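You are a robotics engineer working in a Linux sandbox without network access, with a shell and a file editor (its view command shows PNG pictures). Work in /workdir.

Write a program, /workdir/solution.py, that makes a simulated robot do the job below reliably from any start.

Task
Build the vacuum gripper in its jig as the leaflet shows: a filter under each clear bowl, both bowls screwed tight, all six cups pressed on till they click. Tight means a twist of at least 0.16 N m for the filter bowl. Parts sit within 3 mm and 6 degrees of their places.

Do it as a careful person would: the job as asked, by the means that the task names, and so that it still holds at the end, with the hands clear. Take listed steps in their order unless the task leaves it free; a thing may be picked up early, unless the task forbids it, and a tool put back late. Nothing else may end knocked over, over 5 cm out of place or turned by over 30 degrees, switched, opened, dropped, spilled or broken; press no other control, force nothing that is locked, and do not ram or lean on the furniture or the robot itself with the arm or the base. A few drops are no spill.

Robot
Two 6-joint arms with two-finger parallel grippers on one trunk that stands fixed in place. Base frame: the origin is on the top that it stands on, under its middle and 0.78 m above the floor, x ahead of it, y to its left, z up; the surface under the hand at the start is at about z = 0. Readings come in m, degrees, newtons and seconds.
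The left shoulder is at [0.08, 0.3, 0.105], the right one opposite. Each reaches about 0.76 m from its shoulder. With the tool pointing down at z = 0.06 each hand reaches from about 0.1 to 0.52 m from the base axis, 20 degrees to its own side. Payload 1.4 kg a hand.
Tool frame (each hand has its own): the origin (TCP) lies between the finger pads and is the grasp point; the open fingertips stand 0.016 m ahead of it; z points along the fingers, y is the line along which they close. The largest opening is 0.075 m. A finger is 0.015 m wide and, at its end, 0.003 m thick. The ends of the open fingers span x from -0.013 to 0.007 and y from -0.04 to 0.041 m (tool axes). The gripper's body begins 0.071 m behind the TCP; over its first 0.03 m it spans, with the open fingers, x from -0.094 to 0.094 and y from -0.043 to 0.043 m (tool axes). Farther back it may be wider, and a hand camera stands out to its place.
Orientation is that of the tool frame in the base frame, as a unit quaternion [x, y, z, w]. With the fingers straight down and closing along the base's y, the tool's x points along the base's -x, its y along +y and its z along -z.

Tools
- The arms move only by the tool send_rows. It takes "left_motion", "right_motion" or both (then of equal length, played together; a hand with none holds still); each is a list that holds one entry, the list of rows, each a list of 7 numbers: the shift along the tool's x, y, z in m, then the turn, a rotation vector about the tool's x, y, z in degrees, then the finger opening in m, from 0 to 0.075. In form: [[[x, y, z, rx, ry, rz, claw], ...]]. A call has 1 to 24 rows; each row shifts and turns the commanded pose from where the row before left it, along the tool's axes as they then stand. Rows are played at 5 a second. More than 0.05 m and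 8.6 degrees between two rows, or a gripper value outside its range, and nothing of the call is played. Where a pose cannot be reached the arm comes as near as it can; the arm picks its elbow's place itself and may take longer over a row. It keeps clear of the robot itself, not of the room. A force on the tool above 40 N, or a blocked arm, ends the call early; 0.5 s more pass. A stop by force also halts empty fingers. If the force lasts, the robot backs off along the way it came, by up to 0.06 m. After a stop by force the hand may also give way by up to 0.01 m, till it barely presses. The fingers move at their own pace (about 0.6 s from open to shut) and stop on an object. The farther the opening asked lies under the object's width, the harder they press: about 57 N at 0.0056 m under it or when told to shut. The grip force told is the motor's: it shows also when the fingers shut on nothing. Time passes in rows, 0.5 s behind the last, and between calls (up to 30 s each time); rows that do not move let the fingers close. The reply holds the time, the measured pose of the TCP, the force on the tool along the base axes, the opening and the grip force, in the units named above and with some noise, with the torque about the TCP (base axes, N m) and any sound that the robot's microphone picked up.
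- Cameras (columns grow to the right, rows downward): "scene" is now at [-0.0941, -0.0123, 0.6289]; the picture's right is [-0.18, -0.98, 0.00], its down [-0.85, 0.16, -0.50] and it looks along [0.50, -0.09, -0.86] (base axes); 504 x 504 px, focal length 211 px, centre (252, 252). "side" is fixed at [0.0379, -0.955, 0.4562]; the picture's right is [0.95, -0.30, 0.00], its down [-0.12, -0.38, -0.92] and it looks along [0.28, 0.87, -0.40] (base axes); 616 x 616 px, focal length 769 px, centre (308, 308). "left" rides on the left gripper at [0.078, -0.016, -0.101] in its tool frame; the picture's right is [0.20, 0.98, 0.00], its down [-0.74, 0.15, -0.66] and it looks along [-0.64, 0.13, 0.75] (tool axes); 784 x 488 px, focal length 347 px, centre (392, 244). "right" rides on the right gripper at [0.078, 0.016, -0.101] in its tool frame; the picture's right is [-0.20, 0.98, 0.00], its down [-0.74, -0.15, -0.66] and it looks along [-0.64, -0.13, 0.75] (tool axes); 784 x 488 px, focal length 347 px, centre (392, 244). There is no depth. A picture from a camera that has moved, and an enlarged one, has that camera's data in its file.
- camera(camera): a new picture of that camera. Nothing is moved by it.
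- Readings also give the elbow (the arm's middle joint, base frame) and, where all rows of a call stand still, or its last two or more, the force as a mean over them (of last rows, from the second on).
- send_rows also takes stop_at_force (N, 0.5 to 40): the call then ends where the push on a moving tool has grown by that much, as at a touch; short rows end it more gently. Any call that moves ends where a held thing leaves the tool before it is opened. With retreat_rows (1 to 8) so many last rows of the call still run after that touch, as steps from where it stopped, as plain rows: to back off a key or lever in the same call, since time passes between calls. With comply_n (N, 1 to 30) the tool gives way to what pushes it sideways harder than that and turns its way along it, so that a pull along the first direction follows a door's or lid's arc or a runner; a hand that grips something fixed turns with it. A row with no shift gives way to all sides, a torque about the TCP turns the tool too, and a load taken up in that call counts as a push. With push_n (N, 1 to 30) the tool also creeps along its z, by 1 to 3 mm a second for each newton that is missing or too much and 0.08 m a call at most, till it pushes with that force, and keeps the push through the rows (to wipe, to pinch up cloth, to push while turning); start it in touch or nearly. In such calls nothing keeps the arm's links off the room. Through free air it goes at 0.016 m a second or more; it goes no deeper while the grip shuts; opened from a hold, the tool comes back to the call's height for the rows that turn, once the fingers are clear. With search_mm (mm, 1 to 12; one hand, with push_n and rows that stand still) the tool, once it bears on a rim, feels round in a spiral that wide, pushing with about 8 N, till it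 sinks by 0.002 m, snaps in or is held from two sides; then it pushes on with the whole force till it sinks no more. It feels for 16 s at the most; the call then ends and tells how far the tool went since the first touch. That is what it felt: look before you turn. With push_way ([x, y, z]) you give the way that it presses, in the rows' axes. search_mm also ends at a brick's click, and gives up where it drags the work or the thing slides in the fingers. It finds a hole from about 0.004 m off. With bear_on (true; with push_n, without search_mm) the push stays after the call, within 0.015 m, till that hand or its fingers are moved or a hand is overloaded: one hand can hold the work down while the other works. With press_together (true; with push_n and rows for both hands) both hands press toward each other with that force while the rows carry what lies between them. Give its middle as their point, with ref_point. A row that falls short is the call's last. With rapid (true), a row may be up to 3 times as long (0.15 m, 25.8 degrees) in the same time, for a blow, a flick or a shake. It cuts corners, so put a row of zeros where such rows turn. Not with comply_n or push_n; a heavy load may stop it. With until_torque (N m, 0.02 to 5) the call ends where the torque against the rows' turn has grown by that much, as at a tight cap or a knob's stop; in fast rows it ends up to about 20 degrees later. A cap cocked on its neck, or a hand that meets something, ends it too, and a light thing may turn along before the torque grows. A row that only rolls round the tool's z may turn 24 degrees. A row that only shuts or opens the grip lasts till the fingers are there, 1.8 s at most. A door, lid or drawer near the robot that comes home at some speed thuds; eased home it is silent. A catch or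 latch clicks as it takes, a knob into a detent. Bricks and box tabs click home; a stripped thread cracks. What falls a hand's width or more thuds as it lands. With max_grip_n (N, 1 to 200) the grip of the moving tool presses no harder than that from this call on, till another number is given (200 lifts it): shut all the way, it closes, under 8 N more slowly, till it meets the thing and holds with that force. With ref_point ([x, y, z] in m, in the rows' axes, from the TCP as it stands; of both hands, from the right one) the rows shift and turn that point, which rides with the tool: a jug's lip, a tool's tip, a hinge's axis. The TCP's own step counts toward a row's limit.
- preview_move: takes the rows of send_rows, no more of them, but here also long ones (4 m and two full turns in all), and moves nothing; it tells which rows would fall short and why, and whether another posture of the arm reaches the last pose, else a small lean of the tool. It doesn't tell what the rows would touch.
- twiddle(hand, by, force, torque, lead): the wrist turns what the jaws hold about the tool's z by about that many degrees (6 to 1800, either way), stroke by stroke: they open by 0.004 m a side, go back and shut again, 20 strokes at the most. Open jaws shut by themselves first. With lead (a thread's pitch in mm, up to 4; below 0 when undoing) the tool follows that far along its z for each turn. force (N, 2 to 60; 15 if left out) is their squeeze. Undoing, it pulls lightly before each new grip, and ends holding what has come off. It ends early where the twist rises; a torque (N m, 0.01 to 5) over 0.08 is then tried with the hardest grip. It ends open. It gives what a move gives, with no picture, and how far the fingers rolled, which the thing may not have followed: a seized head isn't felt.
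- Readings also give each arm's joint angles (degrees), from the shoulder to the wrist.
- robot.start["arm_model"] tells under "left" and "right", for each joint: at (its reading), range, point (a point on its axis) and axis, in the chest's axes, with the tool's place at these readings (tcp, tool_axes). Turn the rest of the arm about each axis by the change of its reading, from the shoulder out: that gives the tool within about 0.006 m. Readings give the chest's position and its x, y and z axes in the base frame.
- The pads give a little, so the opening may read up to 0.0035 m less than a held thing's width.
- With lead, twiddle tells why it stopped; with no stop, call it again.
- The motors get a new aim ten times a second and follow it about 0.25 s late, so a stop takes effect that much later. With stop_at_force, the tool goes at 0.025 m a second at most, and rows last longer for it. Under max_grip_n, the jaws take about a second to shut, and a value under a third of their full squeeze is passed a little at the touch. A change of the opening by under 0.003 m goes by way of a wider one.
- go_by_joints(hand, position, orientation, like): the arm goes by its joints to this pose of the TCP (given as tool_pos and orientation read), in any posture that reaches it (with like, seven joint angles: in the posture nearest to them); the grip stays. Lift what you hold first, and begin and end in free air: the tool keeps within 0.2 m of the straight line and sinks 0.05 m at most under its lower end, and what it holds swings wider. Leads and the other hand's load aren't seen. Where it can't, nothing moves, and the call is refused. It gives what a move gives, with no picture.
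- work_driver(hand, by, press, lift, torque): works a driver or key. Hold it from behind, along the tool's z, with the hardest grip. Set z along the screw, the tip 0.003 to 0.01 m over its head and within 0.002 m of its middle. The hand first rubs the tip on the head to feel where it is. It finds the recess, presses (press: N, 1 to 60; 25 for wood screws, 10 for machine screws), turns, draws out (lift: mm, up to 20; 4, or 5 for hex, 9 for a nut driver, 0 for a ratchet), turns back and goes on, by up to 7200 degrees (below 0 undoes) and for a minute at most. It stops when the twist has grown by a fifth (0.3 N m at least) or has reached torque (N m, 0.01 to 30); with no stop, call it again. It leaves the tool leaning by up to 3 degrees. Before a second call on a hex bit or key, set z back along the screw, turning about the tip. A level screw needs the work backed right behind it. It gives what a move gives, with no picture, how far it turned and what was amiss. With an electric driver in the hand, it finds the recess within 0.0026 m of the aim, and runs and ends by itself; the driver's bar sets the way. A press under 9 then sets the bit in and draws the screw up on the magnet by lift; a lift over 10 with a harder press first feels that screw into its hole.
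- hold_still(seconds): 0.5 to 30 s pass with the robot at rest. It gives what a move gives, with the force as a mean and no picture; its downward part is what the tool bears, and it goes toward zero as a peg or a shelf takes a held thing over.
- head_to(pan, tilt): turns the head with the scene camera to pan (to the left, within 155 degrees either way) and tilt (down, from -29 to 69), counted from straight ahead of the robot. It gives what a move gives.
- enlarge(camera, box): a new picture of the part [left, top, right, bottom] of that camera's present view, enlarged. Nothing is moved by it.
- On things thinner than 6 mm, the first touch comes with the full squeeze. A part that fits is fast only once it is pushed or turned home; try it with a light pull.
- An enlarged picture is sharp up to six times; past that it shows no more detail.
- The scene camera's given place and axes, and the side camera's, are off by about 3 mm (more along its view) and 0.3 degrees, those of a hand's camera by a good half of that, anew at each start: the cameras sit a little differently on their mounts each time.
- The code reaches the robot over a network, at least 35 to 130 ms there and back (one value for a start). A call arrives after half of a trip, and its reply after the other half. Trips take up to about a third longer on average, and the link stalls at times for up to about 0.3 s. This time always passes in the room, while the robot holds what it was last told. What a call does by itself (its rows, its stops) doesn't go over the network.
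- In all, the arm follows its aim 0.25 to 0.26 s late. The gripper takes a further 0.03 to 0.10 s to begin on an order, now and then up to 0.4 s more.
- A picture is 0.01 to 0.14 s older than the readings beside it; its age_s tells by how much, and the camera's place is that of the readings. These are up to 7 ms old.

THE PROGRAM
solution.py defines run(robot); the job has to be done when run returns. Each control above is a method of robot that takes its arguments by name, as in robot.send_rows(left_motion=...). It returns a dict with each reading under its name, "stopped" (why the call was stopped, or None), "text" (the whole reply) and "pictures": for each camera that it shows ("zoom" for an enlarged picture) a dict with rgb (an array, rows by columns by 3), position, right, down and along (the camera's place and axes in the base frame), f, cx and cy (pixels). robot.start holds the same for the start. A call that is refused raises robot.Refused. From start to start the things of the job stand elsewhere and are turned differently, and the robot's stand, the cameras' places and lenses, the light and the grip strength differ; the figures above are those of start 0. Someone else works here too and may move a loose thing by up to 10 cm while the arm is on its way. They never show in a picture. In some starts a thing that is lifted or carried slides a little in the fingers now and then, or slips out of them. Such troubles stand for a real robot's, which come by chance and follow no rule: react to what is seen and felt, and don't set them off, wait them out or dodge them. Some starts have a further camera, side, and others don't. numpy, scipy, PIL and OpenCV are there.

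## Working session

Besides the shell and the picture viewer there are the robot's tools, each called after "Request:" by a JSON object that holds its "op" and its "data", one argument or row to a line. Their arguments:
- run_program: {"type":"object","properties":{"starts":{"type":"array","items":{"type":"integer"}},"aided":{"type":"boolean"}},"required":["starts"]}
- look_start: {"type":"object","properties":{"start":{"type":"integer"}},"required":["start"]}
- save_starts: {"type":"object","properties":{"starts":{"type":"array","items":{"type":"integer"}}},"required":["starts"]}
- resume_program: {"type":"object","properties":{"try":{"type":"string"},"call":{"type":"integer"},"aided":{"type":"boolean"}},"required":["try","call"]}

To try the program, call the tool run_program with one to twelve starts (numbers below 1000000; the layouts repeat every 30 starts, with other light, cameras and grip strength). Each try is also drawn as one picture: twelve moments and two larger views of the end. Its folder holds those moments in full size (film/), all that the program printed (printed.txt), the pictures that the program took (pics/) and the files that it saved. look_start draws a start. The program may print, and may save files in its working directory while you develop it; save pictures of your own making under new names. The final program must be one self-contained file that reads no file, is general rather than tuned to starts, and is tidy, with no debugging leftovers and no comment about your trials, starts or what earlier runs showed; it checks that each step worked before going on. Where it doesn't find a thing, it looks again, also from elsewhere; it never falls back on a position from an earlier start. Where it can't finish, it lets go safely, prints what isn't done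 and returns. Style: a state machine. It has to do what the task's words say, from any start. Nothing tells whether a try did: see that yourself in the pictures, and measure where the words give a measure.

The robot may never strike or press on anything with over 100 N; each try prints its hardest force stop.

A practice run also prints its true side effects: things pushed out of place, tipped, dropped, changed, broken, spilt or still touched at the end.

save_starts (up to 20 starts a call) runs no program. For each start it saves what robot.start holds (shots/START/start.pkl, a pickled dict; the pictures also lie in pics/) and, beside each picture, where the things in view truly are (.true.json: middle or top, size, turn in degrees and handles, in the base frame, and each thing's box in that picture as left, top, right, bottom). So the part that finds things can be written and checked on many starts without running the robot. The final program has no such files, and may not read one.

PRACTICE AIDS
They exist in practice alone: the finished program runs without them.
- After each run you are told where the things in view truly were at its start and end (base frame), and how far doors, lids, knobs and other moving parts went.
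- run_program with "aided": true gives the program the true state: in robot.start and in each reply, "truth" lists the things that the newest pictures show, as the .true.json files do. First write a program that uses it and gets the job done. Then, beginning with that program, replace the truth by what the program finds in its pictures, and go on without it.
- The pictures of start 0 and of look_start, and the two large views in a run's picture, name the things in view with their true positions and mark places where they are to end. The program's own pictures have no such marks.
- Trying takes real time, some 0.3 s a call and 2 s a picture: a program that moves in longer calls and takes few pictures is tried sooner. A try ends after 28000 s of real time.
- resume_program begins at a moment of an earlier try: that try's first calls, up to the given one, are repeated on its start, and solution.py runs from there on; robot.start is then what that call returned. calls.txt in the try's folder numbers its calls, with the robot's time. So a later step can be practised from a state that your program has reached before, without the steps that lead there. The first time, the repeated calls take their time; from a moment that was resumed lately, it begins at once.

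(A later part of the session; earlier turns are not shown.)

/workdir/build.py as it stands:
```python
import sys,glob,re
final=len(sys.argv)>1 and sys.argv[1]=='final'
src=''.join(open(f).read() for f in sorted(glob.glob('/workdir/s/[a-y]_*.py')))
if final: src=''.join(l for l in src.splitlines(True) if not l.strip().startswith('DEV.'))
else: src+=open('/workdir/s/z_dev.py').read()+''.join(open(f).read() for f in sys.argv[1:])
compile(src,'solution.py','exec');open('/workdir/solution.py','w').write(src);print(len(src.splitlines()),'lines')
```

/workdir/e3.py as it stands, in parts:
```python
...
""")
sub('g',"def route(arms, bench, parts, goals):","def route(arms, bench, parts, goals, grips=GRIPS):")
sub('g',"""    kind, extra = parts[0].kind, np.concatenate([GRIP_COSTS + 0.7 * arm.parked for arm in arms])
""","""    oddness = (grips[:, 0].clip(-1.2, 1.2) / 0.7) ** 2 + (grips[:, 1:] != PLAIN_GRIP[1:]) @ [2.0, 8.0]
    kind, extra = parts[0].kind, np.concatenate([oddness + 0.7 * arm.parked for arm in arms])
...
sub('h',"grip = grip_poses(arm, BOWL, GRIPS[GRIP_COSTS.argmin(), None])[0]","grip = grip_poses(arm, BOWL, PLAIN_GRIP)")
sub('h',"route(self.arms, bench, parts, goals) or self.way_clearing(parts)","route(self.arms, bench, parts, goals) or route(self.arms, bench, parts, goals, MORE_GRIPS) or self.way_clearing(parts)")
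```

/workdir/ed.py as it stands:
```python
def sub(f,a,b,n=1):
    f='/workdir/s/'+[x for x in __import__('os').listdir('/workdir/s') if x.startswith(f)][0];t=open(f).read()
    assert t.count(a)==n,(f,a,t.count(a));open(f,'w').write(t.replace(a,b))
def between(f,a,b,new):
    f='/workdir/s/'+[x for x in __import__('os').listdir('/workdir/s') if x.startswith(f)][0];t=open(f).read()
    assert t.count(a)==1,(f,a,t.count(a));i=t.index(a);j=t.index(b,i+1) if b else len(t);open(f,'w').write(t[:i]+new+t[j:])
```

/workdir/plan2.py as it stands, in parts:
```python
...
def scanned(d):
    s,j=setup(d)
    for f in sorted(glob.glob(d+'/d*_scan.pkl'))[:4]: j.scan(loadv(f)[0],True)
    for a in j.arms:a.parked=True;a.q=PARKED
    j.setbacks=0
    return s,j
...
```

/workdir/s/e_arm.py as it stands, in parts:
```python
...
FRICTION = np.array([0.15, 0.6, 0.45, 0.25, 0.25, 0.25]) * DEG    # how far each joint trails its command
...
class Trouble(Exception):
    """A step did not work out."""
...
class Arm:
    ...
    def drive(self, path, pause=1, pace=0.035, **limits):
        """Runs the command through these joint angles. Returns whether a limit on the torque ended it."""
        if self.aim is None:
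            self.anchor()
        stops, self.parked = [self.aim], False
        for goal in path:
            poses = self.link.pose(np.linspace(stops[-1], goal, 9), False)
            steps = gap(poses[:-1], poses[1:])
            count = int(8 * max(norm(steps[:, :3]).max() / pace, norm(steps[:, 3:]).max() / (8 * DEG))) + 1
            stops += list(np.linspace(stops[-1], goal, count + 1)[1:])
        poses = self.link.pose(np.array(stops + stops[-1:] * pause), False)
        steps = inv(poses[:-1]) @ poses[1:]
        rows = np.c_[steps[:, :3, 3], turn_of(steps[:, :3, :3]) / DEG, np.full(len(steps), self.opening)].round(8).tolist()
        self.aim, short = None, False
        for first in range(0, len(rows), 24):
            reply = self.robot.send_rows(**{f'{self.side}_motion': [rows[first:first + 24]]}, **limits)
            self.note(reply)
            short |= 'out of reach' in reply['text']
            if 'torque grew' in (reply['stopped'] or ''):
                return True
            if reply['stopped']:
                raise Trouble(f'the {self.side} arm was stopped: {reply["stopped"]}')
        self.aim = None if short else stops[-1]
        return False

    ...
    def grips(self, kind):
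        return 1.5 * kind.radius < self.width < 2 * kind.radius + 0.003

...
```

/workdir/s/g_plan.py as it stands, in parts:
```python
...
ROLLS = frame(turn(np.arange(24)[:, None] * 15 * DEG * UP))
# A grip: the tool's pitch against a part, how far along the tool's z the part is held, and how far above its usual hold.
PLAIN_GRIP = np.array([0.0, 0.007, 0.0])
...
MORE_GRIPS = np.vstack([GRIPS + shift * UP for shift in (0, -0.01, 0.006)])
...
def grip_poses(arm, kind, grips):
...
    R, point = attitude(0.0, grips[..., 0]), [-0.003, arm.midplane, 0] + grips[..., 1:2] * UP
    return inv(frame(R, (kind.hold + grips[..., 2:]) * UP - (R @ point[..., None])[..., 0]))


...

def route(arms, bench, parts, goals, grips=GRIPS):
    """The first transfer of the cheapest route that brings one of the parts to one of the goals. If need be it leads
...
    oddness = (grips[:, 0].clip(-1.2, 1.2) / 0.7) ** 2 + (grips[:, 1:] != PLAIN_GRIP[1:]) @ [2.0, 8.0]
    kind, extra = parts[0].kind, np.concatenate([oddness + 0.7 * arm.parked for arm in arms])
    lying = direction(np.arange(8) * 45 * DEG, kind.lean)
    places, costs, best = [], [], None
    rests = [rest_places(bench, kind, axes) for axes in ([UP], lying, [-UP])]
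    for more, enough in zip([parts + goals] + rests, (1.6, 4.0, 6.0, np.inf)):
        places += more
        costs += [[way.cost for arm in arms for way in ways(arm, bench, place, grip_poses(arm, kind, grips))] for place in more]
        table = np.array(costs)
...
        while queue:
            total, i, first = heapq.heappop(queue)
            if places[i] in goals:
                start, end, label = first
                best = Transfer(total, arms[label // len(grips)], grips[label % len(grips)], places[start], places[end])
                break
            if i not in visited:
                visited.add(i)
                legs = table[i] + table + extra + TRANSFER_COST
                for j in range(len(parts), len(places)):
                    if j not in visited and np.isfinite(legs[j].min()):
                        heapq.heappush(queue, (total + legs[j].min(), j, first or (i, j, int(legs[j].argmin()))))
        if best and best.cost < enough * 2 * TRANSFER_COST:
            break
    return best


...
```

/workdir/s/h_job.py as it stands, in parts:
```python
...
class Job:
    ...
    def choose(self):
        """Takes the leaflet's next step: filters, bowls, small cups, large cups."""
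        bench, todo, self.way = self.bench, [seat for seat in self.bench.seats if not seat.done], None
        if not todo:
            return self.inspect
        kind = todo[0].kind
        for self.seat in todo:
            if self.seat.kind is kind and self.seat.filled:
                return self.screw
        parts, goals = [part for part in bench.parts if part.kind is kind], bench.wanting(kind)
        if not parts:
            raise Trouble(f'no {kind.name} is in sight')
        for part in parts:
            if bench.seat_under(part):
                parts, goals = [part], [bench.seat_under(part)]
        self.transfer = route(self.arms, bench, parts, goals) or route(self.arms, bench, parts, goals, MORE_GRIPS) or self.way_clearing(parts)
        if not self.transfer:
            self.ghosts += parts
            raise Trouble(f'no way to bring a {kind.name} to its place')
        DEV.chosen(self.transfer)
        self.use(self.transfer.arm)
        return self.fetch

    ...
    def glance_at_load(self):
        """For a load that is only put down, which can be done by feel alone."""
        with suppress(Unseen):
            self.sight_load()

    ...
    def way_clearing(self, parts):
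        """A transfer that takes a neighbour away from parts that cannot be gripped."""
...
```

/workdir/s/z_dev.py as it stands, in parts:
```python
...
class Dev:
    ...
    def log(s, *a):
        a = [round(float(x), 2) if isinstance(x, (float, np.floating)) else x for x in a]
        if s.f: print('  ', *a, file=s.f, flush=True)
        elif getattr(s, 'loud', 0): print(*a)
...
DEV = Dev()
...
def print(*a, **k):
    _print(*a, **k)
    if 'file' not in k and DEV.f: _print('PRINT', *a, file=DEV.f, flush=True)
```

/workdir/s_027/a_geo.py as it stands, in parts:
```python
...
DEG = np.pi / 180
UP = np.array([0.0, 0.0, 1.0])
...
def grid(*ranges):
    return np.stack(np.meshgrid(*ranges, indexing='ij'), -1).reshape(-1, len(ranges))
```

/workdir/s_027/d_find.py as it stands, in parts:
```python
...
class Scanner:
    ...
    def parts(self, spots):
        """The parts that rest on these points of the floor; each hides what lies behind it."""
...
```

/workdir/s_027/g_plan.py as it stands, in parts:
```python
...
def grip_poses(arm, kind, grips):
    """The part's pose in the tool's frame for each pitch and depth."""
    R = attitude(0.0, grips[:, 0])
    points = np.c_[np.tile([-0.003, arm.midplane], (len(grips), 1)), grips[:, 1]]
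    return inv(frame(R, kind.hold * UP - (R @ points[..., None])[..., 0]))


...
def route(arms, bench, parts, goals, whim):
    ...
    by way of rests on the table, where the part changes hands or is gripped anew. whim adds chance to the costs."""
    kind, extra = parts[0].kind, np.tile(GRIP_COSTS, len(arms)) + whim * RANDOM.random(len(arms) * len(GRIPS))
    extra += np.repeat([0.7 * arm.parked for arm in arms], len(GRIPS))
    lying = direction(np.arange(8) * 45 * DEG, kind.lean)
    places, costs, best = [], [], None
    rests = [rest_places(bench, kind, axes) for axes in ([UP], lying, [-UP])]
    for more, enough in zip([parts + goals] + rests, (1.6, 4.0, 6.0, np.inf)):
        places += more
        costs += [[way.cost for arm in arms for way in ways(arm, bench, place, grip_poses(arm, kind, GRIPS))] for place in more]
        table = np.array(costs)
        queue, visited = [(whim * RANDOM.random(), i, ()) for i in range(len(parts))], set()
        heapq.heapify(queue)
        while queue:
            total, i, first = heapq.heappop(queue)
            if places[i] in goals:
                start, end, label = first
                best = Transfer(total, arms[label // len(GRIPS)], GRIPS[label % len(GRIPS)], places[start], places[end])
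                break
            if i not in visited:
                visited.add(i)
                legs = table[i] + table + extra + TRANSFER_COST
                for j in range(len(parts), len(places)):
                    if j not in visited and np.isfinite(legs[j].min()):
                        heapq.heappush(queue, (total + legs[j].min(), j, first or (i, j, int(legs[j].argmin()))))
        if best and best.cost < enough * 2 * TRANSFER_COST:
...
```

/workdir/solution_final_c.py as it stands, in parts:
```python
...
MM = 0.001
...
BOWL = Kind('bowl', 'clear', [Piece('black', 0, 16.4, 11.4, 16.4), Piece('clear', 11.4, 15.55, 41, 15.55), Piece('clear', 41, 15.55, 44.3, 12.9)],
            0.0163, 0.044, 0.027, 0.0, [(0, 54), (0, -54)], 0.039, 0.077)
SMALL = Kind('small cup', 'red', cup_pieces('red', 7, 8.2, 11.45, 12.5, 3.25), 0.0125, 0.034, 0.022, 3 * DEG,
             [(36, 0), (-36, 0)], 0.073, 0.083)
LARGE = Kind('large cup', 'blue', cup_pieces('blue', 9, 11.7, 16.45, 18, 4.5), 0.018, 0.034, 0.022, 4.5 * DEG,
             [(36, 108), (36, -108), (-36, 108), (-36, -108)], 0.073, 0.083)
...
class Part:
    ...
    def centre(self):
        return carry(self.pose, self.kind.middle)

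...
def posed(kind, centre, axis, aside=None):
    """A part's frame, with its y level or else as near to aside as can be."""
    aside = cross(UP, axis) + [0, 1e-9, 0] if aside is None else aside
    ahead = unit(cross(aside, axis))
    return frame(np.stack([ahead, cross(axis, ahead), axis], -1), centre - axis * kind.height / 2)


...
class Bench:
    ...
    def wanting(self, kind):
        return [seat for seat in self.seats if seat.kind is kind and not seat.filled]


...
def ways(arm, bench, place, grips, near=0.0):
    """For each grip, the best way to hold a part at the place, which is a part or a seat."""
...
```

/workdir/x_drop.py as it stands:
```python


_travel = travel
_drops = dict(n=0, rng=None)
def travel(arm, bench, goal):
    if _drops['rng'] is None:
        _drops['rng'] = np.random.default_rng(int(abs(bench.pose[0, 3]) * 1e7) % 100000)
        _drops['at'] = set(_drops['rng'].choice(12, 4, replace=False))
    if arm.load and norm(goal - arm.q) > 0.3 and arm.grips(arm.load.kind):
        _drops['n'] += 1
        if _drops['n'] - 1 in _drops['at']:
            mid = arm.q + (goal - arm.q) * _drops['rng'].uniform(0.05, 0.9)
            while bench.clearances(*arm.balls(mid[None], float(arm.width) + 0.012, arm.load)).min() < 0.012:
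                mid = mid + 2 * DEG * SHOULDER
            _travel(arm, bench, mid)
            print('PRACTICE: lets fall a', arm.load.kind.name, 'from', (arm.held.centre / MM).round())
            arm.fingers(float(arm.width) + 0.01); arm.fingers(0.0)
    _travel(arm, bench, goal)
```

```bash
cd /workdir && cat > e4.py <<'EOF'
from ed import *
between('g',"# A grip: the tool's pitch","ABOVE =","""PLAIN_GRIP = np.array([0.0, 0.007])    # the tool's pitch against a part, and how far along its z the part is held
GRIPS = PLAIN_GRIP + grid(np.arange(-17, 19) * 10 * DEG, [0, 0.0045])
GRIP_COSTS = (GRIPS[:, 0].clip(-1.2, 1.2) / 0.7) ** 2 + 2.0 * (GRIPS[:, 1] > PLAIN_GRIP[1])
""")
sub('g',"grips[..., 1:2] * UP","grips[..., 1:] * UP")
sub('g',"(kind.hold + grips[..., 2:]) * UP","kind.hold * UP")
sub('g',"def route(arms, bench, parts, goals, grips=GRIPS):","def route(arms, bench, parts, goals):")
sub('g',"""    oddness = (grips[:, 0].clip(-1.2, 1.2) / 0.7) ** 2 + (grips[:, 1:] != PLAIN_GRIP[1:]) @ [2.0, 8.0]
    kind, extra = parts[0].kind, np.concatenate([oddness + 0.7 * arm.parked for arm in arms])
""","""    kind, extra = parts[0].kind, np.concatenate([GRIP_COSTS + 0.7 * arm.parked for arm in arms])
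""")
sub('g',"grip_poses(arm, kind, grips))]","grip_poses(arm, kind, GRIPS))]")
sub('g',"arms[label // len(grips)], grips[label % len(grips)]","arms[label // len(GRIPS)], GRIPS[label % len(GRIPS)]")
sub('h',"route(self.arms, bench, parts, goals) or route(self.arms, bench, parts, goals, MORE_GRIPS) or self.way_clearing(parts)","route(self.arms, bench, parts, goals) or self.way_clearing(parts)")
EOF
python e4.py && python build.py x_head.py && diff <(cat s_027/g_plan.py) s/g_plan.py
```

```text
1655 lines
6,7c6,8
< GRIPS = grid(np.arange(-17, 19) * 10 * DEG, [0.007, 0.0115])    # the tool's pitch against a part, and how far along its z the part is held
< GRIP_COSTS = (GRIPS[:, 0].clip(-1.2, 1.2) / 0.7) ** 2 + 2.0 * (GRIPS[:, 1] > 0.01)
---
> PLAIN_GRIP = np.array([0.0, 0.007])    # the tool's pitch against a part, and how far along its z the part is held
> GRIPS = PLAIN_GRIP + grid(np.arange(-17, 19) * 10 * DEG, [0, 0.0045])
> GRIP_COSTS = (GRIPS[:, 0].clip(-1.2, 1.2) / 0.7) ** 2 + 2.0 * (GRIPS[:, 1] > PLAIN_GRIP[1])
9c10
< TRANSFER_COST = 5.0
---
> TRANSFER_COST, FLOP_COST = 5.0, 6.0
22,25c23,25
<     """The part's pose in the tool's frame for each pitch and depth."""
<     R = attitude(0.0, grips[:, 0])
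<     points = np.c_[np.tile([-0.003, arm.midplane], (len(grips), 1)), grips[:, 1]]
<     return inv(frame(R, kind.hold * UP - (R @ points[..., None])[..., 0]))
---
>     """The part's pose in the tool's frame for each grip."""
>     R, point = attitude(0.0, grips[..., 0]), [-0.003, arm.midplane, 0] + grips[..., 1:] * UP
>     return inv(frame(R, kind.hold * UP - (R @ point[..., None])[..., 0]))
43a44
>         cost[good] += FLOP_COST * np.exp(-(norm(above[good, None] - arm.flops) / 0.3) ** 2).sum(1)
82c83
< def route(arms, bench, parts, goals, whim):
---
> def route(arms, bench, parts, goals):
84,86c85,86
<     by way of rests on the table, where the part changes hands or is gripped anew. whim adds chance to the costs."""
<     kind, extra = parts[0].kind, np.tile(GRIP_COSTS, len(arms)) + whim * RANDOM.random(len(arms) * len(GRIPS))
<     extra += np.repeat([0.7 * arm.parked for arm in arms], len(GRIPS))
---
>     by way of rests on the table, where the part changes hands or is gripped anew."""
>     kind, extra = parts[0].kind, np.concatenate([GRIP_COSTS + 0.7 * arm.parked for arm in arms])
94,95c94
<         queue, visited = [(whim * RANDOM.random(), i, ()) for i in range(len(parts))], set()
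<         heapq.heapify(queue)
---
>         queue, visited = [(0.0, i, ()) for i in range(len(parts))], set()
```

Request:
{"op": "run_program", "data": {
  "starts": [121,125,129,131,152,156],
  "aided": true
}}

```text
start 121: the program ran to its end; ended at 559 s after 311 calls; force stops 0; side effects: none; picture: runs/031_start121/film.png
truly, at the start (base frame, m): filter middle [0.274, 0.055, 0.023], turned -77.0 degrees; filter middle [0.287, -0.338, 0.023], turned -86.0 degrees; filter bowl middle [0.152, -0.176, 0.031], turned -14.0 degrees; filter bowl middle [0.382, -0.244, 0.031], turned -90.0 degrees; large bellows cup middle [0.325, 0.225, 0.026], turned -90.0 degrees; small bellows cup middle [0.198, 0.224, 0.026], turned -153.0 degrees; large bellows cup middle [0.325, 0.145, 0.026], turned -90.0 degrees; large bellows cup middle [0.204, 0.148, 0.026], turned 171.0 degrees; small bellows cup middle [0.361, -0.502, 0.026], turned -19.0 degrees; large bellows cup middle [0.368, -0.325, 0.026], turned -17.0 degrees; letter m middle [0.511, -0.188, 0.03], turned -98.0 degrees; letter r middle [0.591, -0.404, 0.072], turned -101.0 degrees; gripper leaflet middle [0.5, 0.085, 0.133], turned -90.0 degrees; gripper manifold middle [0.274, -0.12, 0.046], turned -90.0 degrees; gripper kit board middle [0.265, -0.12, 0.016], turned -90.0 degrees; letter a middle [0.59, -0.464, 0.072], turned -11.0 degrees
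truly, at the end (base frame, m): filter middle [0.274, 0.055, 0.023], turned -77.0 degrees; filter middle [0.287, -0.338, 0.023], turned -85.0 degrees; filter bowl middle [0.152, -0.176, 0.031], turned -14.0 degrees; filter bowl middle [0.302, -0.298, 0.031], turned -88.0 degrees; large bellows cup middle [0.325, 0.225, 0.026], turned -90.0 degrees; small bellows cup middle [0.229, -0.12, 0.09], turned 177.0 degrees; large bellows cup middle [0.325, 0.145, 0.026], turned -90.0 degrees; large bellows cup middle [0.229, -0.012, 0.09], turned 63.0 degrees; small bellows cup middle [0.361, -0.502, 0.026], turned -19.0 degrees; large bellows cup middle [0.368, -0.325, 0.026], turned -17.0 degrees
set_down: no free path for the right arm
stood on its head: small cup
stood on its head: large cup
turning small cup axis z -1.0 -> Part 0.1
turning small cup axis z 0.1 -> Seat 1.0
A small cup is on and has clicked.
turning large cup axis z -1.0 -> Part 0.1
turning large cup axis z 0.1 -> Seat 1.0
fetch: no free path for the left arm
turning large cup axis z 0.1 -> Seat 1.0
A large cup is on and has clicked.

start 125: the program ran to its end; ended at 736 s after 395 calls; force stops 0; side effects: none; picture: runs/031_start125/film.png
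truly, at the start (base frame, m): filter middle [0.434, -0.149, 0.023], turned 10.0 degrees; filter middle [0.419, -0.187, 0.023], turned -138.0 degrees; filter bowl middle [0.208, 0.026, 0.031], turned -72.0 degrees; filter bowl middle [0.519, -0.369, 0.022], turned -24.0 degrees; large bellows cup middle [0.375, 0.225, 0.026], turned -90.0 degrees; small bellows cup middle [0.33, 0.151, 0.026], turned -175.0 degrees; large bellows cup middle [0.375, 0.145, 0.026], turned -90.0 degrees; large bellows cup middle [0.277, 0.189, 0.026], turned -151.0 degrees; small bellows cup middle [0.476, -0.206, 0.017], turned -15.0 degrees; large bellows cup middle [0.543, -0.268, 0.017], turned -172.0 degrees; gripper manifold middle [0.324, -0.12, 0.046], turned -90.0 degrees; letter m middle [0.561, -0.188, 0.03], turned -98.0 degrees; gripper kit board middle [0.315, -0.12, 0.016], turned -90.0 degrees; gripper leaflet middle [0.55, 0.085, 0.133], turned -90.0 degrees; letter r middle [0.641, -0.404, 0.072], turned -101.0 degrees; letter a middle [0.64, -0.464, 0.072], turned -11.0 degrees
truly, at the end (base frame, m): filter middle [0.434, -0.149, 0.023], turned 10.0 degrees; filter middle [0.419, -0.187, 0.023], turned -138.0 degrees; filter bowl middle [0.208, 0.026, 0.031], turned -72.0 degrees; filter bowl middle [0.519, -0.369, 0.022], turned -24.0 degrees; large bellows cup middle [0.375, 0.225, 0.026], turned -90.0 degrees; small bellows cup middle [0.33, 0.151, 0.026], turned -175.0 degrees; large bellows cup middle [0.375, 0.145, 0.026], turned -90.0 degrees; large bellows cup middle [0.279, -0.012, 0.09], turned -175.0 degrees; small bellows cup middle [0.279, -0.12, 0.09], turned -132.0 degrees; large bellows cup middle [0.543, -0.268, 0.017], turned -172.0 degrees
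fetch: no room for the right hand at the small cup's place
set_down: the left hand does not get where it is sent
stood on its head: small cup
stood on its head: large cup
turning small cup axis z -1.0 -> Part 0.1
turning small cup axis z 0.1 -> Seat 1.0
A small cup is on and has clicked.
turning large cup axis z -1.0 -> Part 0.1
turning large cup axis z 0.1 -> Seat 1.0
A large cup is on and has clicked.

start 129: the program crashed; ended at 147 s after 85 calls; force stops 0; side effects: none; picture: runs/031_start129/film.png
truly, at the start (base frame, m): filter middle [0.311, 0.091, 0.023], turned 110.0 degrees; filter middle [0.246, -0.439, 0.023], turned -116.0 degrees; filter bowl middle [0.208, 0.059, 0.031], turned -139.0 degrees; filter bowl middle [0.247, -0.387, 0.031], turned 33.0 degrees; large bellows cup middle [0.375, 0.275, 0.026], turned -90.0 degrees; small bellows cup middle [0.257, 0.203, 0.026], turned 7.0 degrees; large bellows cup middle [0.375, 0.195, 0.026], turned -90.0 degrees; large bellows cup middle [0.309, 0.25, 0.026], turned 164.0 degrees; small bellows cup middle [0.3, -0.401, 0.026], turned 88.0 degrees; large bellows cup middle [0.346, -0.37, 0.026], turned 81.0 degrees; gripper leaflet middle [0.55, 0.135, 0.133], turned -90.0 degrees; letter m middle [0.561, -0.138, 0.03], turned -98.0 degrees; letter r middle [0.641, -0.354, 0.072], turned -101.0 degrees; gripper manifold middle [0.324, -0.07, 0.046], turned -90.0 degrees; gripper kit board middle [0.315, -0.07, 0.016], turned -90.0 degrees; capital letter s middle [0.692, -0.368, 0.072], turned -105.0 degrees
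truly, at the end (base frame, m): filter middle [0.311, 0.091, 0.023], turned 110.0 degrees; filter middle [0.246, -0.439, 0.023], turned -116.0 degrees; filter bowl middle [0.208, 0.059, 0.031], turned -139.0 degrees; filter bowl middle [0.247, -0.387, 0.031], turned 33.0 degrees; large bellows cup middle [0.375, 0.275, 0.026], turned -90.0 degrees; small bellows cup middle [0.245, -0.25, 0.021], turned 50.0 degrees; large bellows cup middle [0.375, 0.195, 0.026], turned -90.0 degrees; large bellows cup middle [0.309, 0.25, 0.026], turned 164.0 degrees; small bellows cup middle [0.3, -0.401, 0.026], turned 89.0 degrees; large bellows cup middle [0.346, -0.37, 0.026], turned 81.0 degrees; gripper manifold middle [0.324, -0.07, 0.046], turned -90.0 degrees; gripper kit board middle [0.315, -0.07, 0.016], turned -90.0 degrees; letter m middle [0.561, -0.138, 0.03], turned -98.0 degrees; letter r middle [0.641, -0.354, 0.072], turned -101.0 degrees
Traceback (most recent call last):
  File "solution.py", line 1561, in run
    Job(robot).run()
    ~~~~~~~~~~~~~~^^
  File "solution.py", line 1115, in run
    state = state()
  File "solution.py", line 1200, in fetch
    self.approach(part, lambda: grip, lambda: self.sight_part(part))
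    ~~~~~~~~~~~~~^^^^^^^^^^^^^^^^^^^^^^^^^^^^^^^^^^^^^^^^^^^^^^^^^^^
  File "solution.py", line 1497, in approach
    travel(arm, self.bench, way.above)
    ~~~~~~^^^^^^^^^^^^^^^^^^^^^^^^^^^^
  File "solution.py", line 1083, in travel
    DEV.log('lag', (arm.aim - arm.q) / DEG)
                    ~~~~~~~~^~~~~~~
TypeError: unsupported operand type(s) for -: 'NoneType' and 'float'

start 131: the program ran to its end; ended at 806 s after 430 calls; force stops 0; side effects: none; picture: runs/031_start131/film.png
truly, at the start (base frame, m): filter middle [0.375, -0.213, 0.023], turned 118.0 degrees; filter middle [0.366, -0.412, 0.023], turned -51.0 degrees; filter bowl middle [0.238, 0.046, 0.031], turned -49.0 degrees; filter bowl middle [0.384, -0.356, 0.031], turned 146.0 degrees; large bellows cup middle [0.325, 0.175, 0.026], turned -90.0 degrees; small bellows cup middle [0.256, 0.158, 0.026], turned 104.0 degrees; large bellows cup middle [0.325, 0.095, 0.026], turned -90.0 degrees; large bellows cup middle [0.191, 0.127, 0.026], turned 80.0 degrees; small bellows cup middle [0.191, -0.383, 0.026], turned -132.0 degrees; large bellows cup middle [0.369, -0.256, 0.026], turned 1.0 degrees; letter m middle [0.511, -0.238, 0.03], turned -98.0 degrees; gripper manifold middle [0.274, -0.17, 0.046], turned -90.0 degrees; gripper kit board middle [0.265, -0.17, 0.016], turned -90.0 degrees; letter r middle [0.591, -0.454, 0.072], turned -101.0 degrees; gripper leaflet middle [0.5, 0.035, 0.133], turned -90.0 degrees; letter a middle [0.59, -0.514, 0.072], turned -11.0 degrees
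truly, at the end (base frame, m): filter middle [0.375, -0.213, 0.023], turned 118.0 degrees; filter middle [0.366, -0.412, 0.023], turned -51.0 degrees; filter bowl middle [0.238, 0.046, 0.031], turned -48.0 degrees; filter bowl middle [0.384, -0.356, 0.031], turned 146.0 degrees; large bellows cup middle [0.325, 0.175, 0.026], turned -90.0 degrees; small bellows cup middle [0.229, -0.17, 0.09], turned -117.0 degrees; large bellows cup middle [0.325, 0.095, 0.026], turned -90.0 degrees; large bellows cup middle [0.229, -0.062, 0.09], turned -84.0 degrees; small bellows cup middle [0.191, -0.383, 0.026], turned -131.0 degrees; large bellows cup middle [0.369, -0.256, 0.026], turned 1.0 degrees
fetch: the small cup is not where it was seen
set_down: no room for the right hand at the small cup's place
fetch: no room for the left hand at the small cup's place
stood on its head: small cup
stood on its head: large cup
turning small cup axis z -1.0 -> Part 0.1
turning small cup axis z 0.1 -> Seat 1.0
A small cup is on and has clicked.
turning large cup axis z -1.0 -> Part 0.1
turning large cup axis z 0.1 -> Seat 1.0
A large cup is on and has clicked.

start 152: the program ran to its end; ended at 505 s after 279 calls; force stops 0; side effects: none; picture: runs/031_start152/film.png
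truly, at the start (base frame, m): filter middle [0.373, 0.028, 0.023], turned -137.0 degrees; filter middle [0.193, -0.382, 0.023], turned -56.0 degrees; filter bowl middle [0.177, -0.034, 0.031], turned -95.0 degrees; filter bowl middle [0.363, -0.383, 0.031], turned -109.0 degrees; large bellows cup middle [0.325, 0.275, 0.026], turned -90.0 degrees; small bellows cup middle [0.256, 0.226, 0.026], turned 93.0 degrees; large bellows cup middle [0.325, 0.195, 0.026], turned -90.0 degrees; large bellows cup middle [0.206, 0.222, 0.026], turned 75.0 degrees; small bellows cup middle [0.268, -0.305, 0.026], turned 103.0 degrees; large bellows cup middle [0.349, -0.44, 0.026], turned -118.0 degrees; gripper leaflet middle [0.5, 0.135, 0.133], turned -90.0 degrees; letter r middle [0.591, -0.354, 0.072], turned -101.0 degrees; letter m middle [0.511, -0.138, 0.03], turned -98.0 degrees; letter a middle [0.59, -0.414, 0.072], turned -11.0 degrees; capital letter s middle [0.642, -0.368, 0.072], turned -105.0 degrees; letter box middle [0.616, -0.433, 0.047], turned -102.0 degrees
truly, at the end (base frame, m): filter middle [0.373, 0.028, 0.023], turned -137.0 degrees; filter middle [0.193, -0.382, 0.023], turned -56.0 degrees; filter bowl middle [0.177, -0.034, 0.031], turned -95.0 degrees; filter bowl middle [0.363, -0.383, 0.031], turned -109.0 degrees; large bellows cup middle [0.325, 0.275, 0.026], turned -90.0 degrees; small bellows cup middle [0.256, 0.226, 0.026], turned 93.0 degrees; large bellows cup middle [0.325, 0.195, 0.026], turned -90.0 degrees; large bellows cup middle [0.206, 0.222, 0.026], turned 75.0 degrees; small bellows cup middle [0.229, -0.07, 0.09], turned -47.0 degrees; large bellows cup middle [0.229, 0.038, 0.09], turned 90.0 degrees
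cannot flip small cup
stood on its head: large cup
turning small cup axis z 0.1 -> Seat 1.0
A small cup is on and has clicked.
turning large cup axis z -1.0 -> Part 0.1
turning large cup axis z 0.1 -> Seat 1.0
A large cup is on and has clicked.

start 156: the program crashed; ended at 220 s after 109 calls; force stops 0; side effects: none; picture: runs/031_start156/film.png
truly, at the start (base frame, m): filter middle [0.27, 0.039, 0.023], turned 171.0 degrees; filter middle [0.361, -0.435, 0.023], turned -61.0 degrees; filter bowl middle [0.367, 0.089, 0.031], turned -124.0 degrees; filter bowl middle [0.294, -0.473, 0.031], turned -124.0 degrees; large bellows cup middle [0.325, 0.225, 0.026], turned -90.0 degrees; small bellows cup middle [0.254, 0.167, 0.026], turned 90.0 degrees; large bellows cup middle [0.325, 0.145, 0.026], turned -90.0 degrees; large bellows cup middle [0.197, 0.157, 0.026], turned 124.0 degrees; small bellows cup middle [0.201, -0.378, 0.026], turned -16.0 degrees; large bellows cup middle [0.394, -0.224, 0.026], turned 137.0 degrees; gripper leaflet middle [0.501, 0.085, 0.133], turned -91.0 degrees; letter a middle [0.59, -0.464, 0.072], turned -11.0 degrees; letter r middle [0.591, -0.404, 0.072], turned -101.0 degrees; letter w middle [0.609, -0.534, 0.072], turned -101.0 degrees; gripper manifold middle [0.274, -0.12, 0.046], turned -90.0 degrees; letter box middle [0.616, -0.483, 0.047], turned -102.0 degrees
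truly, at the end (base frame, m): filter middle [0.27, 0.039, 0.023], turned 171.0 degrees; filter middle [0.361, -0.435, 0.023], turned -61.0 degrees; filter bowl middle [0.367, 0.089, 0.031], turned -123.0 degrees; filter bowl middle [0.294, -0.473, 0.031], turned -124.0 degrees; large bellows cup middle [0.325, 0.225, 0.026], turned -90.0 degrees; small bellows cup middle [0.196, -0.444, 0.021], turned 109.0 degrees; large bellows cup middle [0.325, 0.145, 0.026], turned -90.0 degrees; large bellows cup middle [0.197, 0.157, 0.026], turned 125.0 degrees; small bellows cup middle [0.201, -0.378, 0.026], turned -16.0 degrees; large bellows cup middle [0.394, -0.224, 0.026], turned 137.0 degrees; gripper manifold middle [0.274, -0.12, 0.046], turned -90.0 degrees; gripper kit board middle [0.265, -0.12, 0.016], turned -90.0 degrees; letter a middle [0.59, -0.464, 0.072], turned -11.0 degrees; letter r middle [0.591, -0.404, 0.072], turned -101.0 degrees; letter m middle [0.511, -0.188, 0.03], turned -98.0 degrees; letter w middle [0.609, -0.534, 0.072], turned -101.0 degrees
Traceback (most recent call last):
  File "solution.py", line 1561, in run
    Job(robot).run()
    ~~~~~~~~~~~~~~^^
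  File "solution.py", line 1115, in run
    state = state()
  File "solution.py", line 1200, in fetch
    self.approach(part, lambda: grip, lambda: self.sight_part(part))
    ~~~~~~~~~~~~~^^^^^^^^^^^^^^^^^^^^^^^^^^^^^^^^^^^^^^^^^^^^^^^^^^^
  File "solution.py", line 1497, in approach
    travel(arm, self.bench, way.above)
    ~~~~~~^^^^^^^^^^^^^^^^^^^^^^^^^^^^
  File "solution.py", line 1083, in travel
    DEV.log('lag', (arm.aim - arm.q) / DEG)
                    ~~~~~~~~^~~~~~~
TypeError: unsupported operand type(s) for -: 'NoneType' and 'float'
```

```bash
cd /workdir && tail -5 runs/031_start129/log.txt | cut -c1-250; tail -5 runs/031_start156/log.txt | cut -c1-250; grep -h "out of reach" runs/03[01]_*/log.txt | cut -c1-230 | head -20; grep -n "aim" s/[f-h]*.py; grep -B12 -m1 "no free path" runs/031_start121/log.txt | cut -c1-150; grep -B5 "fetch: no free path" runs/031_start121/log.txt | cut -c1-150
```

```text
   chosen small cup right cost 34.13 grip -100 [11.5] [ 240.   -250.     20.63] -> Part [223.02 150.    19.74] [1.   0.   0.05]
== fetch right t=139.2 real=116 cpu=19
   travel 18 22 31
   !! 146.4 None ["right hand out of reach, approached as far as the arm can: row 13 (row 13: the arm would meet the robot's body; short by 0.001 m and 5.0 degrees)"]
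   !! 147.2 None ["right hand out of reach, approached as far as the arm can: row 1 (row 1: the arm would meet the robot's body; short by 0.007 m and 8.0 degrees)"]
== _head_choose right t=204.1 real=153 cpu=28
   chosen small cup right cost 30.45 grip -130 [11.5] [ 195.   -450.     20.63] -> Part [195. 100.  43.] [-0. -0. -1.]
== fetch right t=204.1 real=163 cpu=36
   travel 14 26 31
   !! 219.8 None ["right hand out of reach, approached as far as the arm can: row 4 (row 4: the arm would meet the robot's body; short by 0.005 m and 2.0 degrees)"]
   !! 275.7 None ["left hand out of reach, approached as far as the arm can: row 2 (row 2: the arm would meet the robot's body; short by 0.004 m and 0.0 degrees)"]
   !! 277.2 None ["left hand out of reach, approached as far as the arm can: row 1 (row 1: the arm would meet the robot's body; short by 0.006 m and 0.0 degrees)"]
   !! 278.8 None ["left hand out of reach, approached as far as the arm can: row 1 (row 1: the arm would meet the robot's body; short by 0.008 m and 0.0 degrees)"]
   !! 280.4 None ["left hand out of reach, approached as far as the arm can: row 1 (row 1: the arm would meet the robot's body; short by 0.01 m and 1.0 degrees)"]
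   !! 281.9 None ["left hand out of reach, approached as far as the arm can: row 1 (row 1: the arm would meet the robot's body; short by 0.011 m and 1.0 degrees)"]
   !! 283.5 None ["left hand out of reach, approached as far as the arm can: row 1 (row 1: the arm would meet the robot's body; short by 0.012 m and 1.0 degrees)"]
   !! 285.2 None ["left hand out of reach, approached as far as the arm can: row 1 (row 1: the arm would meet the robot's body; short by 0.012 m and 1.0 degrees)"]
   !! 286.7 None ["left hand out of reach, approached as far as the arm can: row 1 (row 1: the arm would meet the robot's body; short by 0.012 m and 1.0 degrees)"]
   !! 146.4 None ["right hand out of reach, approached as far as the arm can: row 13 (row 13: the arm would meet the robot's body; short by 0.001 m and 5.0 degrees)"]
   !! 147.2 None ["right hand out of reach, approached as far as the arm can: row 1 (row 1: the arm would meet the robot's body; short by 0.007 m and 8.0 degrees)"]
   !! 383.1 None ["right hand out of reach, approached as far as the arm can: row 1 (row 1: the arm would meet the robot's body; short by 0.004 m and 1.0 degrees)"]
   !! 384.7 None ["right hand out of reach, approached as far as the arm can: row 1 (row 1: the arm would meet the robot's body; short by 0.004 m and 0.0 degrees)"]
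   !! 386.4 None ["right hand out of reach, approached as far as the arm can: row 1 (row 1: the arm would meet the robot's body; short by 0.004 m and 0.0 degrees)"]
   !! 219.8 None ["right hand out of reach, approached as far as the arm can: row 4 (row 4: the arm would meet the robot's body; short by 0.005 m and 2.0 degrees)"]
s/g_plan.py:143:    DEV.log('lag', (arm.aim - arm.q) / DEG)
s/h_job.py:218:                DEV.log('turn', round(roll / DEG), round(seat.left / MM, 2), carry(inv(axis) @ arm.pose @ inv(grip), np.zeros(3)) / MM, arm.moment[2], halted or (arm.aim - arm.q)[5] / DEG, arm.width)
s/h_job.py:426:            DEV.log('lower', (arm.held.pose[:3, 3] - target[:3, 3]) / MM, arm.held.axis[:2] / DEG, (arm.aim - arm.q) / FRICTION)
   lower [-1.17  0.17  1.99] [57.23  0.11] [ 0.27  0.85  0.49 -6.7  -2.18  0.15]
   lower [-1.22  0.19  1.81] [57.23  0.14] [-0.05  1.33 -0.14 -8.7  -3.86  0.5 ]
== _head_choose right t=149.9 real=125 cpu=21
   chosen small cup right cost 19.38 grip -130 [11.5] [ 195.   -450.     20.63] -> Part [ 240. -300.   43.] [-0. -0. -1.]
== fetch right t=149.9 real=129 cpu=23
   travel 18 24 27
   lag [-0.14  0.17  0.22 -0.17 -0.34 -0.  ]
   measure d020 small cup score 0.74 hits 0.78 moved [ 1.32 -0.43  0.78] axis 0.69
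   settle 1 [ 1.04 -1.07  1.38]
   settle 1 [-0.05 -0.52  1.09]
== set_down right t=168.8 real=140 cpu=24
   travel 30 -40 -40
PRINT set_down: no free path for the right arm
== _head_choose left t=470.0 real=421 cpu=64
   chosen large cup left cost 8.74 grip 50 [7.] [195.   250.    25.67] -> Seat [229.19 -12.74  73.09] [-0. -0.  1.]
PRINT turning large cup axis z 0.1 -> Seat 1.0
== fetch left t=470.0 real=422 cpu=65
   travel 30 -1 -1
PRINT fetch: no free path for the left arm
```

```bash
cd /workdir && cat > e5.py <<'EOF'
from ed import *
sub('g',"    DEV.log('lag', (arm.aim - arm.q) / DEG)\n","")
sub('h',"halted or (arm.aim - arm.q)[5] / DEG","halted")
sub('h',", (arm.aim - arm.q) / FRICTION)",")")
sub('e',"""        for first in range(0, len(rows), 24):
""","""        for first in range(0, len(rows), 24):
            if short:
                raise Trouble(f'the {self.side} arm fell short of its path')
""")
sub('e',"short |= 'out of reach'","short = 'out of reach'")
EOF
python e5.py && python build.py x_head.py && sed -n '/def drive/,/return False/p' s/e_arm.py
```

```text
1656 lines
    def drive(self, path, pause=1, pace=0.035, **limits):
        """Runs the command through these joint angles. Returns whether a limit on the torque ended it."""
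        if self.aim is None:
            self.anchor()
        stops, self.parked = [self.aim], False
        for goal in path:
            poses = self.link.pose(np.linspace(stops[-1], goal, 9), False)
            steps = gap(poses[:-1], poses[1:])
            count = int(8 * max(norm(steps[:, :3]).max() / pace, norm(steps[:, 3:]).max() / (8 * DEG))) + 1
            stops += list(np.linspace(stops[-1], goal, count + 1)[1:])
        poses = self.link.pose(np.array(stops + stops[-1:] * pause), False)
        steps = inv(poses[:-1]) @ poses[1:]
        rows = np.c_[steps[:, :3, 3], turn_of(steps[:, :3, :3]) / DEG, np.full(len(steps), self.opening)].round(8).tolist()
        self.aim, short = None, False
        for first in range(0, len(rows), 24):
            if short:
                raise Trouble(f'the {self.side} arm fell short of its path')
            reply = self.robot.send_rows(**{f'{self.side}_motion': [rows[first:first + 24]]}, **limits)
            self.note(reply)
            short = 'out of reach' in reply['text']
            if 'torque grew' in (reply['stopped'] or ''):
                return True
            if reply['stopped']:
                raise Trouble(f'the {self.side} arm was stopped: {reply["stopped"]}')
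        self.aim = None if short else stops[-1]
        return False
```

Request:
{"op": "run_program", "data": {
  "starts": [129,156],
  "aided": true
}}

```text
start 129: the program ran to its end; ended at 1049 s after 534 calls; force stops 0; side effects: none; picture: runs/032_start129/film.png
truly, at the start (base frame, m): filter middle [0.311, 0.091, 0.023], turned 110.0 degrees; filter middle [0.246, -0.439, 0.023], turned -116.0 degrees; filter bowl middle [0.208, 0.059, 0.031], turned -139.0 degrees; filter bowl middle [0.247, -0.387, 0.031], turned 33.0 degrees; large bellows cup middle [0.375, 0.275, 0.026], turned -90.0 degrees; small bellows cup middle [0.257, 0.203, 0.026], turned 7.0 degrees; large bellows cup middle [0.375, 0.195, 0.026], turned -90.0 degrees; large bellows cup middle [0.309, 0.25, 0.026], turned 164.0 degrees; small bellows cup middle [0.3, -0.401, 0.026], turned 88.0 degrees; large bellows cup middle [0.346, -0.37, 0.026], turned 81.0 degrees; gripper leaflet middle [0.55, 0.135, 0.133], turned -90.0 degrees; letter m middle [0.561, -0.138, 0.03], turned -98.0 degrees; letter r middle [0.641, -0.354, 0.072], turned -101.0 degrees; gripper manifold middle [0.324, -0.07, 0.046], turned -90.0 degrees; gripper kit board middle [0.315, -0.07, 0.016], turned -90.0 degrees; capital letter s middle [0.692, -0.368, 0.072], turned -105.0 degrees
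truly, at the end (base frame, m): filter middle [0.311, 0.091, 0.023], turned 110.0 degrees; filter middle [0.246, -0.439, 0.023], turned -116.0 degrees; filter bowl middle [0.208, 0.059, 0.031], turned -139.0 degrees; filter bowl middle [0.376, -0.345, 0.031], turned 62.0 degrees; large bellows cup middle [0.375, 0.275, 0.026], turned -90.0 degrees; small bellows cup middle [0.244, -0.3, 0.026], turned -22.0 degrees; large bellows cup middle [0.375, 0.195, 0.026], turned -90.0 degrees; large bellows cup middle [0.309, 0.25, 0.026], turned 164.0 degrees; small bellows cup middle [0.3, -0.401, 0.026], turned 88.0 degrees; large bellows cup middle [0.289, 0.148, 0.026], turned -175.0 degrees
fetch: the right arm fell short of its path
The right arm goes on from its readings: it found no way there; nothing moved
stood on its head: small cup
set_down: no room for the left hand at the large cup's place
set_down: no free path for the left arm
stood on its head: large cup
turning small cup axis z 1.0 -> Part 1.0
_head_choose: no way
_head_choose: no way
_head_choose: no way
_head_choose: no way
_head_choose: no way
_head_choose: no way
_head_choose: no way
_head_choose: no way
_head_choose: no way
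_head_choose: no way
_head_choose: no way
_head_choose: no way
_head_choose: no way
_head_choose: no way
_head_choose: no way
_head_choose: no way
_head_choose: no way
_head_choose: no way
_head_choose: no way
_head_choose: no way
_head_choose: no way
Not done: filter, filter, bowl, bowl, small cup, small cup, large cup, large cup, large cup, large cup

start 156: the program ran to its end; ended at 940 s after 497 calls; force stops 0; side effects: none; picture: runs/032_start156/film.png
truly, at the start (base frame, m): filter middle [0.27, 0.039, 0.023], turned 171.0 degrees; filter middle [0.361, -0.435, 0.023], turned -61.0 degrees; filter bowl middle [0.367, 0.089, 0.031], turned -124.0 degrees; filter bowl middle [0.294, -0.473, 0.031], turned -124.0 degrees; large bellows cup middle [0.325, 0.225, 0.026], turned -90.0 degrees; small bellows cup middle [0.254, 0.167, 0.026], turned 90.0 degrees; large bellows cup middle [0.325, 0.145, 0.026], turned -90.0 degrees; large bellows cup middle [0.197, 0.157, 0.026], turned 124.0 degrees; small bellows cup middle [0.201, -0.378, 0.026], turned -16.0 degrees; large bellows cup middle [0.394, -0.224, 0.026], turned 137.0 degrees; gripper leaflet middle [0.501, 0.085, 0.133], turned -91.0 degrees; letter a middle [0.59, -0.464, 0.072], turned -11.0 degrees; letter r middle [0.591, -0.404, 0.072], turned -101.0 degrees; letter w middle [0.609, -0.534, 0.072], turned -101.0 degrees; gripper manifold middle [0.274, -0.12, 0.046], turned -90.0 degrees; letter box middle [0.616, -0.483, 0.047], turned -102.0 degrees
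truly, at the end (base frame, m): filter middle [0.27, 0.039, 0.023], turned 172.0 degrees; filter middle [0.361, -0.435, 0.023], turned -61.0 degrees; filter bowl middle [0.367, 0.089, 0.031], turned -123.0 degrees; filter bowl middle [0.294, -0.473, 0.031], turned -124.0 degrees; large bellows cup middle [0.325, 0.225, 0.026], turned -90.0 degrees; small bellows cup middle [0.254, 0.167, 0.026], turned 90.0 degrees; large bellows cup middle [0.325, 0.145, 0.026], turned -90.0 degrees; large bellows cup middle [0.229, -0.012, 0.09], turned 15.0 degrees; small bellows cup middle [0.229, -0.12, 0.09], turned 84.0 degrees; large bellows cup middle [0.394, -0.224, 0.026], turned 137.0 degrees
stood on its head: small cup
fetch: no room for the left hand at the large cup's place
fetch: no room for the left hand at the large cup's place
fetch: no room for the left hand at the large cup's place
fetch: no room for the left hand at the large cup's place
stood on its head: large cup
turning small cup axis z -1.0 -> Part 0.1
set_down: no room for the right hand at the small cup's place
turning small cup axis z -1.0 -> Part 0.1
set_down: no room for the right hand at the small cup's place
turning small cup axis z -1.0 -> Part 0.1
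turning small cup axis z 0.1 -> Seat 1.0
A small cup is on and has clicked.
turning large cup axis z -1.0 -> Part 0.1
turning large cup axis z 0.1 -> Seat 1.0
A large cup is on and has clicked.
```

```bash
cd /workdir && cp solution_final_c.py solution.py; grep -E "   part small|PRINT|chosen|rests" runs/032_start129/log.txt | sed -n '8,34p' | cut -c1-150; cat > plan7.py <<'EOF'
exec(open('/workdir/plan2.py').read().split('def sim')[0])
s,j=scanned('runs/032_start129');b=j.bench
b.parts=[p for p in b.parts if not(p.kind is SMALL and p.centre[1]>0) and not (p.kind is BOWL and p.centre[1]<-.3) and not (p.kind is LARGE and p.centre[1]<-.3)]
q=Part(SMALL,posed(SMALL,np.array([.244,-.3,.026]),-UP));b.parts.append(q)
for a in j.arms:
    w=ways(a,b,q,grip_poses(a,SMALL,GRIPS));print(a.side,[(round(g[0]/DEG),round(g[1]/MM),round(x.cost,1)) for g,x in zip(GRIPS,w) if np.isfinite(x.cost)])
t=route(j.arms,b,[q],b.wanting(SMALL));print(t and (t.cost,t.arm.side,t.grip,t.place.pose))
print(np.round(np.array(b.rests)*1000).astype(int).tolist())
EOF
OMP_NUM_THREADS=1 python plan7.py
```

```text
   part small cup 0.79 [ 296.35 -401.8    26.  ] [0. 0. 1.]
   part small cup 0.65 [ 242.76 -245.76   20.63] [-0.71  0.7   0.05]
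   rests 10
   chosen small cup right cost 38.46 grip -110 [11.5] [ 242.76 -245.76   20.63] -> Part [223.02 150.    19.74] [1.   0.   0.05]
   chosen small cup left cost 19.67 grip -130 [11.5] [240.   150.    20.63] -> Part [ 240. -300.   43.] [-0. -0. -1.]
PRINT stood on its head: small cup
   chosen large cup right cost 30.07 grip -40 [7.] [ 341.81 -371.24   26.  ] -> Part [240.   266.95  24.33] [-0.   -1.    0.08]
   chosen large cup left cost 19.17 grip -130 [11.5] [240.   250.    25.67] -> Part [285. 150.  43.] [-0. -0. -1.]
PRINT set_down: no room for the left hand at the large cup's place
PRINT set_down: no free path for the left arm
   chosen large cup left cost 18.77 grip -130 [11.5] [240.   250.    25.67] -> Part [285. 150.  43.] [-0. -0. -1.]
PRINT stood on its head: large cup
   part small cup 0.79 [ 296.21 -401.95   26.  ] [0. 0. 1.]
   part small cup 0.68 [ 240.49 -300.62   26.  ] [-0. -0. -1.]
   rests 12
   chosen bowl right cost 6.41 grip 10 [7.] [ 243.   -386.73   31.  ] -> Part [ 375. -350.    9.] [0. 0. 1.]
PRINT turning small cup axis z 1.0 -> Part 1.0
PRINT _head_choose: no way
   part small cup 0.79 [ 296.37 -401.85   26.  ] [0. 0. 1.]
   part small cup 0.7 [ 240.86 -300.42   26.  ] [-0. -0. -1.]
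   rests 10
PRINT _head_choose: no way
   part small cup 0.78 [ 296.46 -401.66   26.  ] [0. 0. 1.]
   part small cup 0.69 [ 240.5  -300.46   26.  ] [-0. -0. -1.]
   rests 10
PRINT _head_choose: no way
   part small cup 0.79 [ 296.38 -401.5    26.  ] [0. 0. 1.]
left [(-140, 12, np.float64(3.1)), (-130, 12, np.float64(3.0))]
right [(-170, 7, np.float64(4.2)), (-170, 12, np.float64(1.5)), (-160, 12, np.float64(2.0)), (-150, 12, np.float64(2.4)), (-140, 12, np.float64(3.0)), (-130, 12, np.float64(4.0)), (150, 7, np.float64(4.5)), (150, 12, np.float64(2.1)), (160, 7, np.float64(4.3)), (160, 12, np.float64(1.9)), (170, 7, np.float64(3.8)), (170, 12, np.float64(1.5)), (180, 7, np.float64(3.3)), (180, 12, np.float64(1.2))]
(np.float64(32.95653008029092), 'left', array([-2.27,  0.01]), array([[ 0.05, -0.  ,  1.  ,  0.22],
       [ 0.  ,  1.  ,  0.  ,  0.15],
       [-1.  ,  0.  ,  0.05,  0.02],
       [ 0.  ,  0.  ,  0.  ,  1.  ]]))
[[240, 150, 9], [240, 250, 9], [285, 150, 9], [330, 150, 9], [330, 200, 9], [240, -300, 9], [240, -250, 9], [285, -250, 9], [330, -300, 9], [330, -250, 9], [375, -250, 9]]
```

```bash
cd /workdir && python build.py final && python lint.py; grep -n "DEV\|PRACTICE" solution.py; awk 'length>160' solution.py | wc -l; cp solution.py solution_final_d.py; cp -r s s_033; sed -n '/^class Job/,/def locate/p' solution.py
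```

```text
1547 lines
io: []
longest 146
0
class Job:
    """Each state is a method that returns the next one. Trouble in any of them leads to recover.

    locate > survey > choose > fetch > mount > (press) > release > choose ... > inspect
                             > fetch > set_down > choose
                             > screw > check_bowl > choose
    """

    def __init__(self, robot):
        self.robot, self.head = robot, Camera(robot, 'scene')
        self.arms = [Arm(robot, side) for side in ('left', 'right')]
        self.arm, self.bench, self.overview = self.arms[0], None, None
        self.transfer, self.way, self.seat = None, None, None
        self.drift = np.eye(4)    # from the bench's frame to where the working arm last saw things
        self.setbacks, self.ghosts = 0, []

    def run(self):
        state = self.locate
        while state:
            try:
                state = state()
            except (Trouble, self.robot.Refused) as trouble:
                print(f'{state.__name__}: {trouble}')
                if self.way:
                    self.arm.flops = np.vstack([self.arm.flops, self.way.above])
                self.setbacks, self.way = self.setbacks + 1, None
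                state = self.recover if self.bench and self.setbacks < MOST_SETBACKS else self.give_up

    # ------------------------------------------------------------ states

    def locate(self):
```

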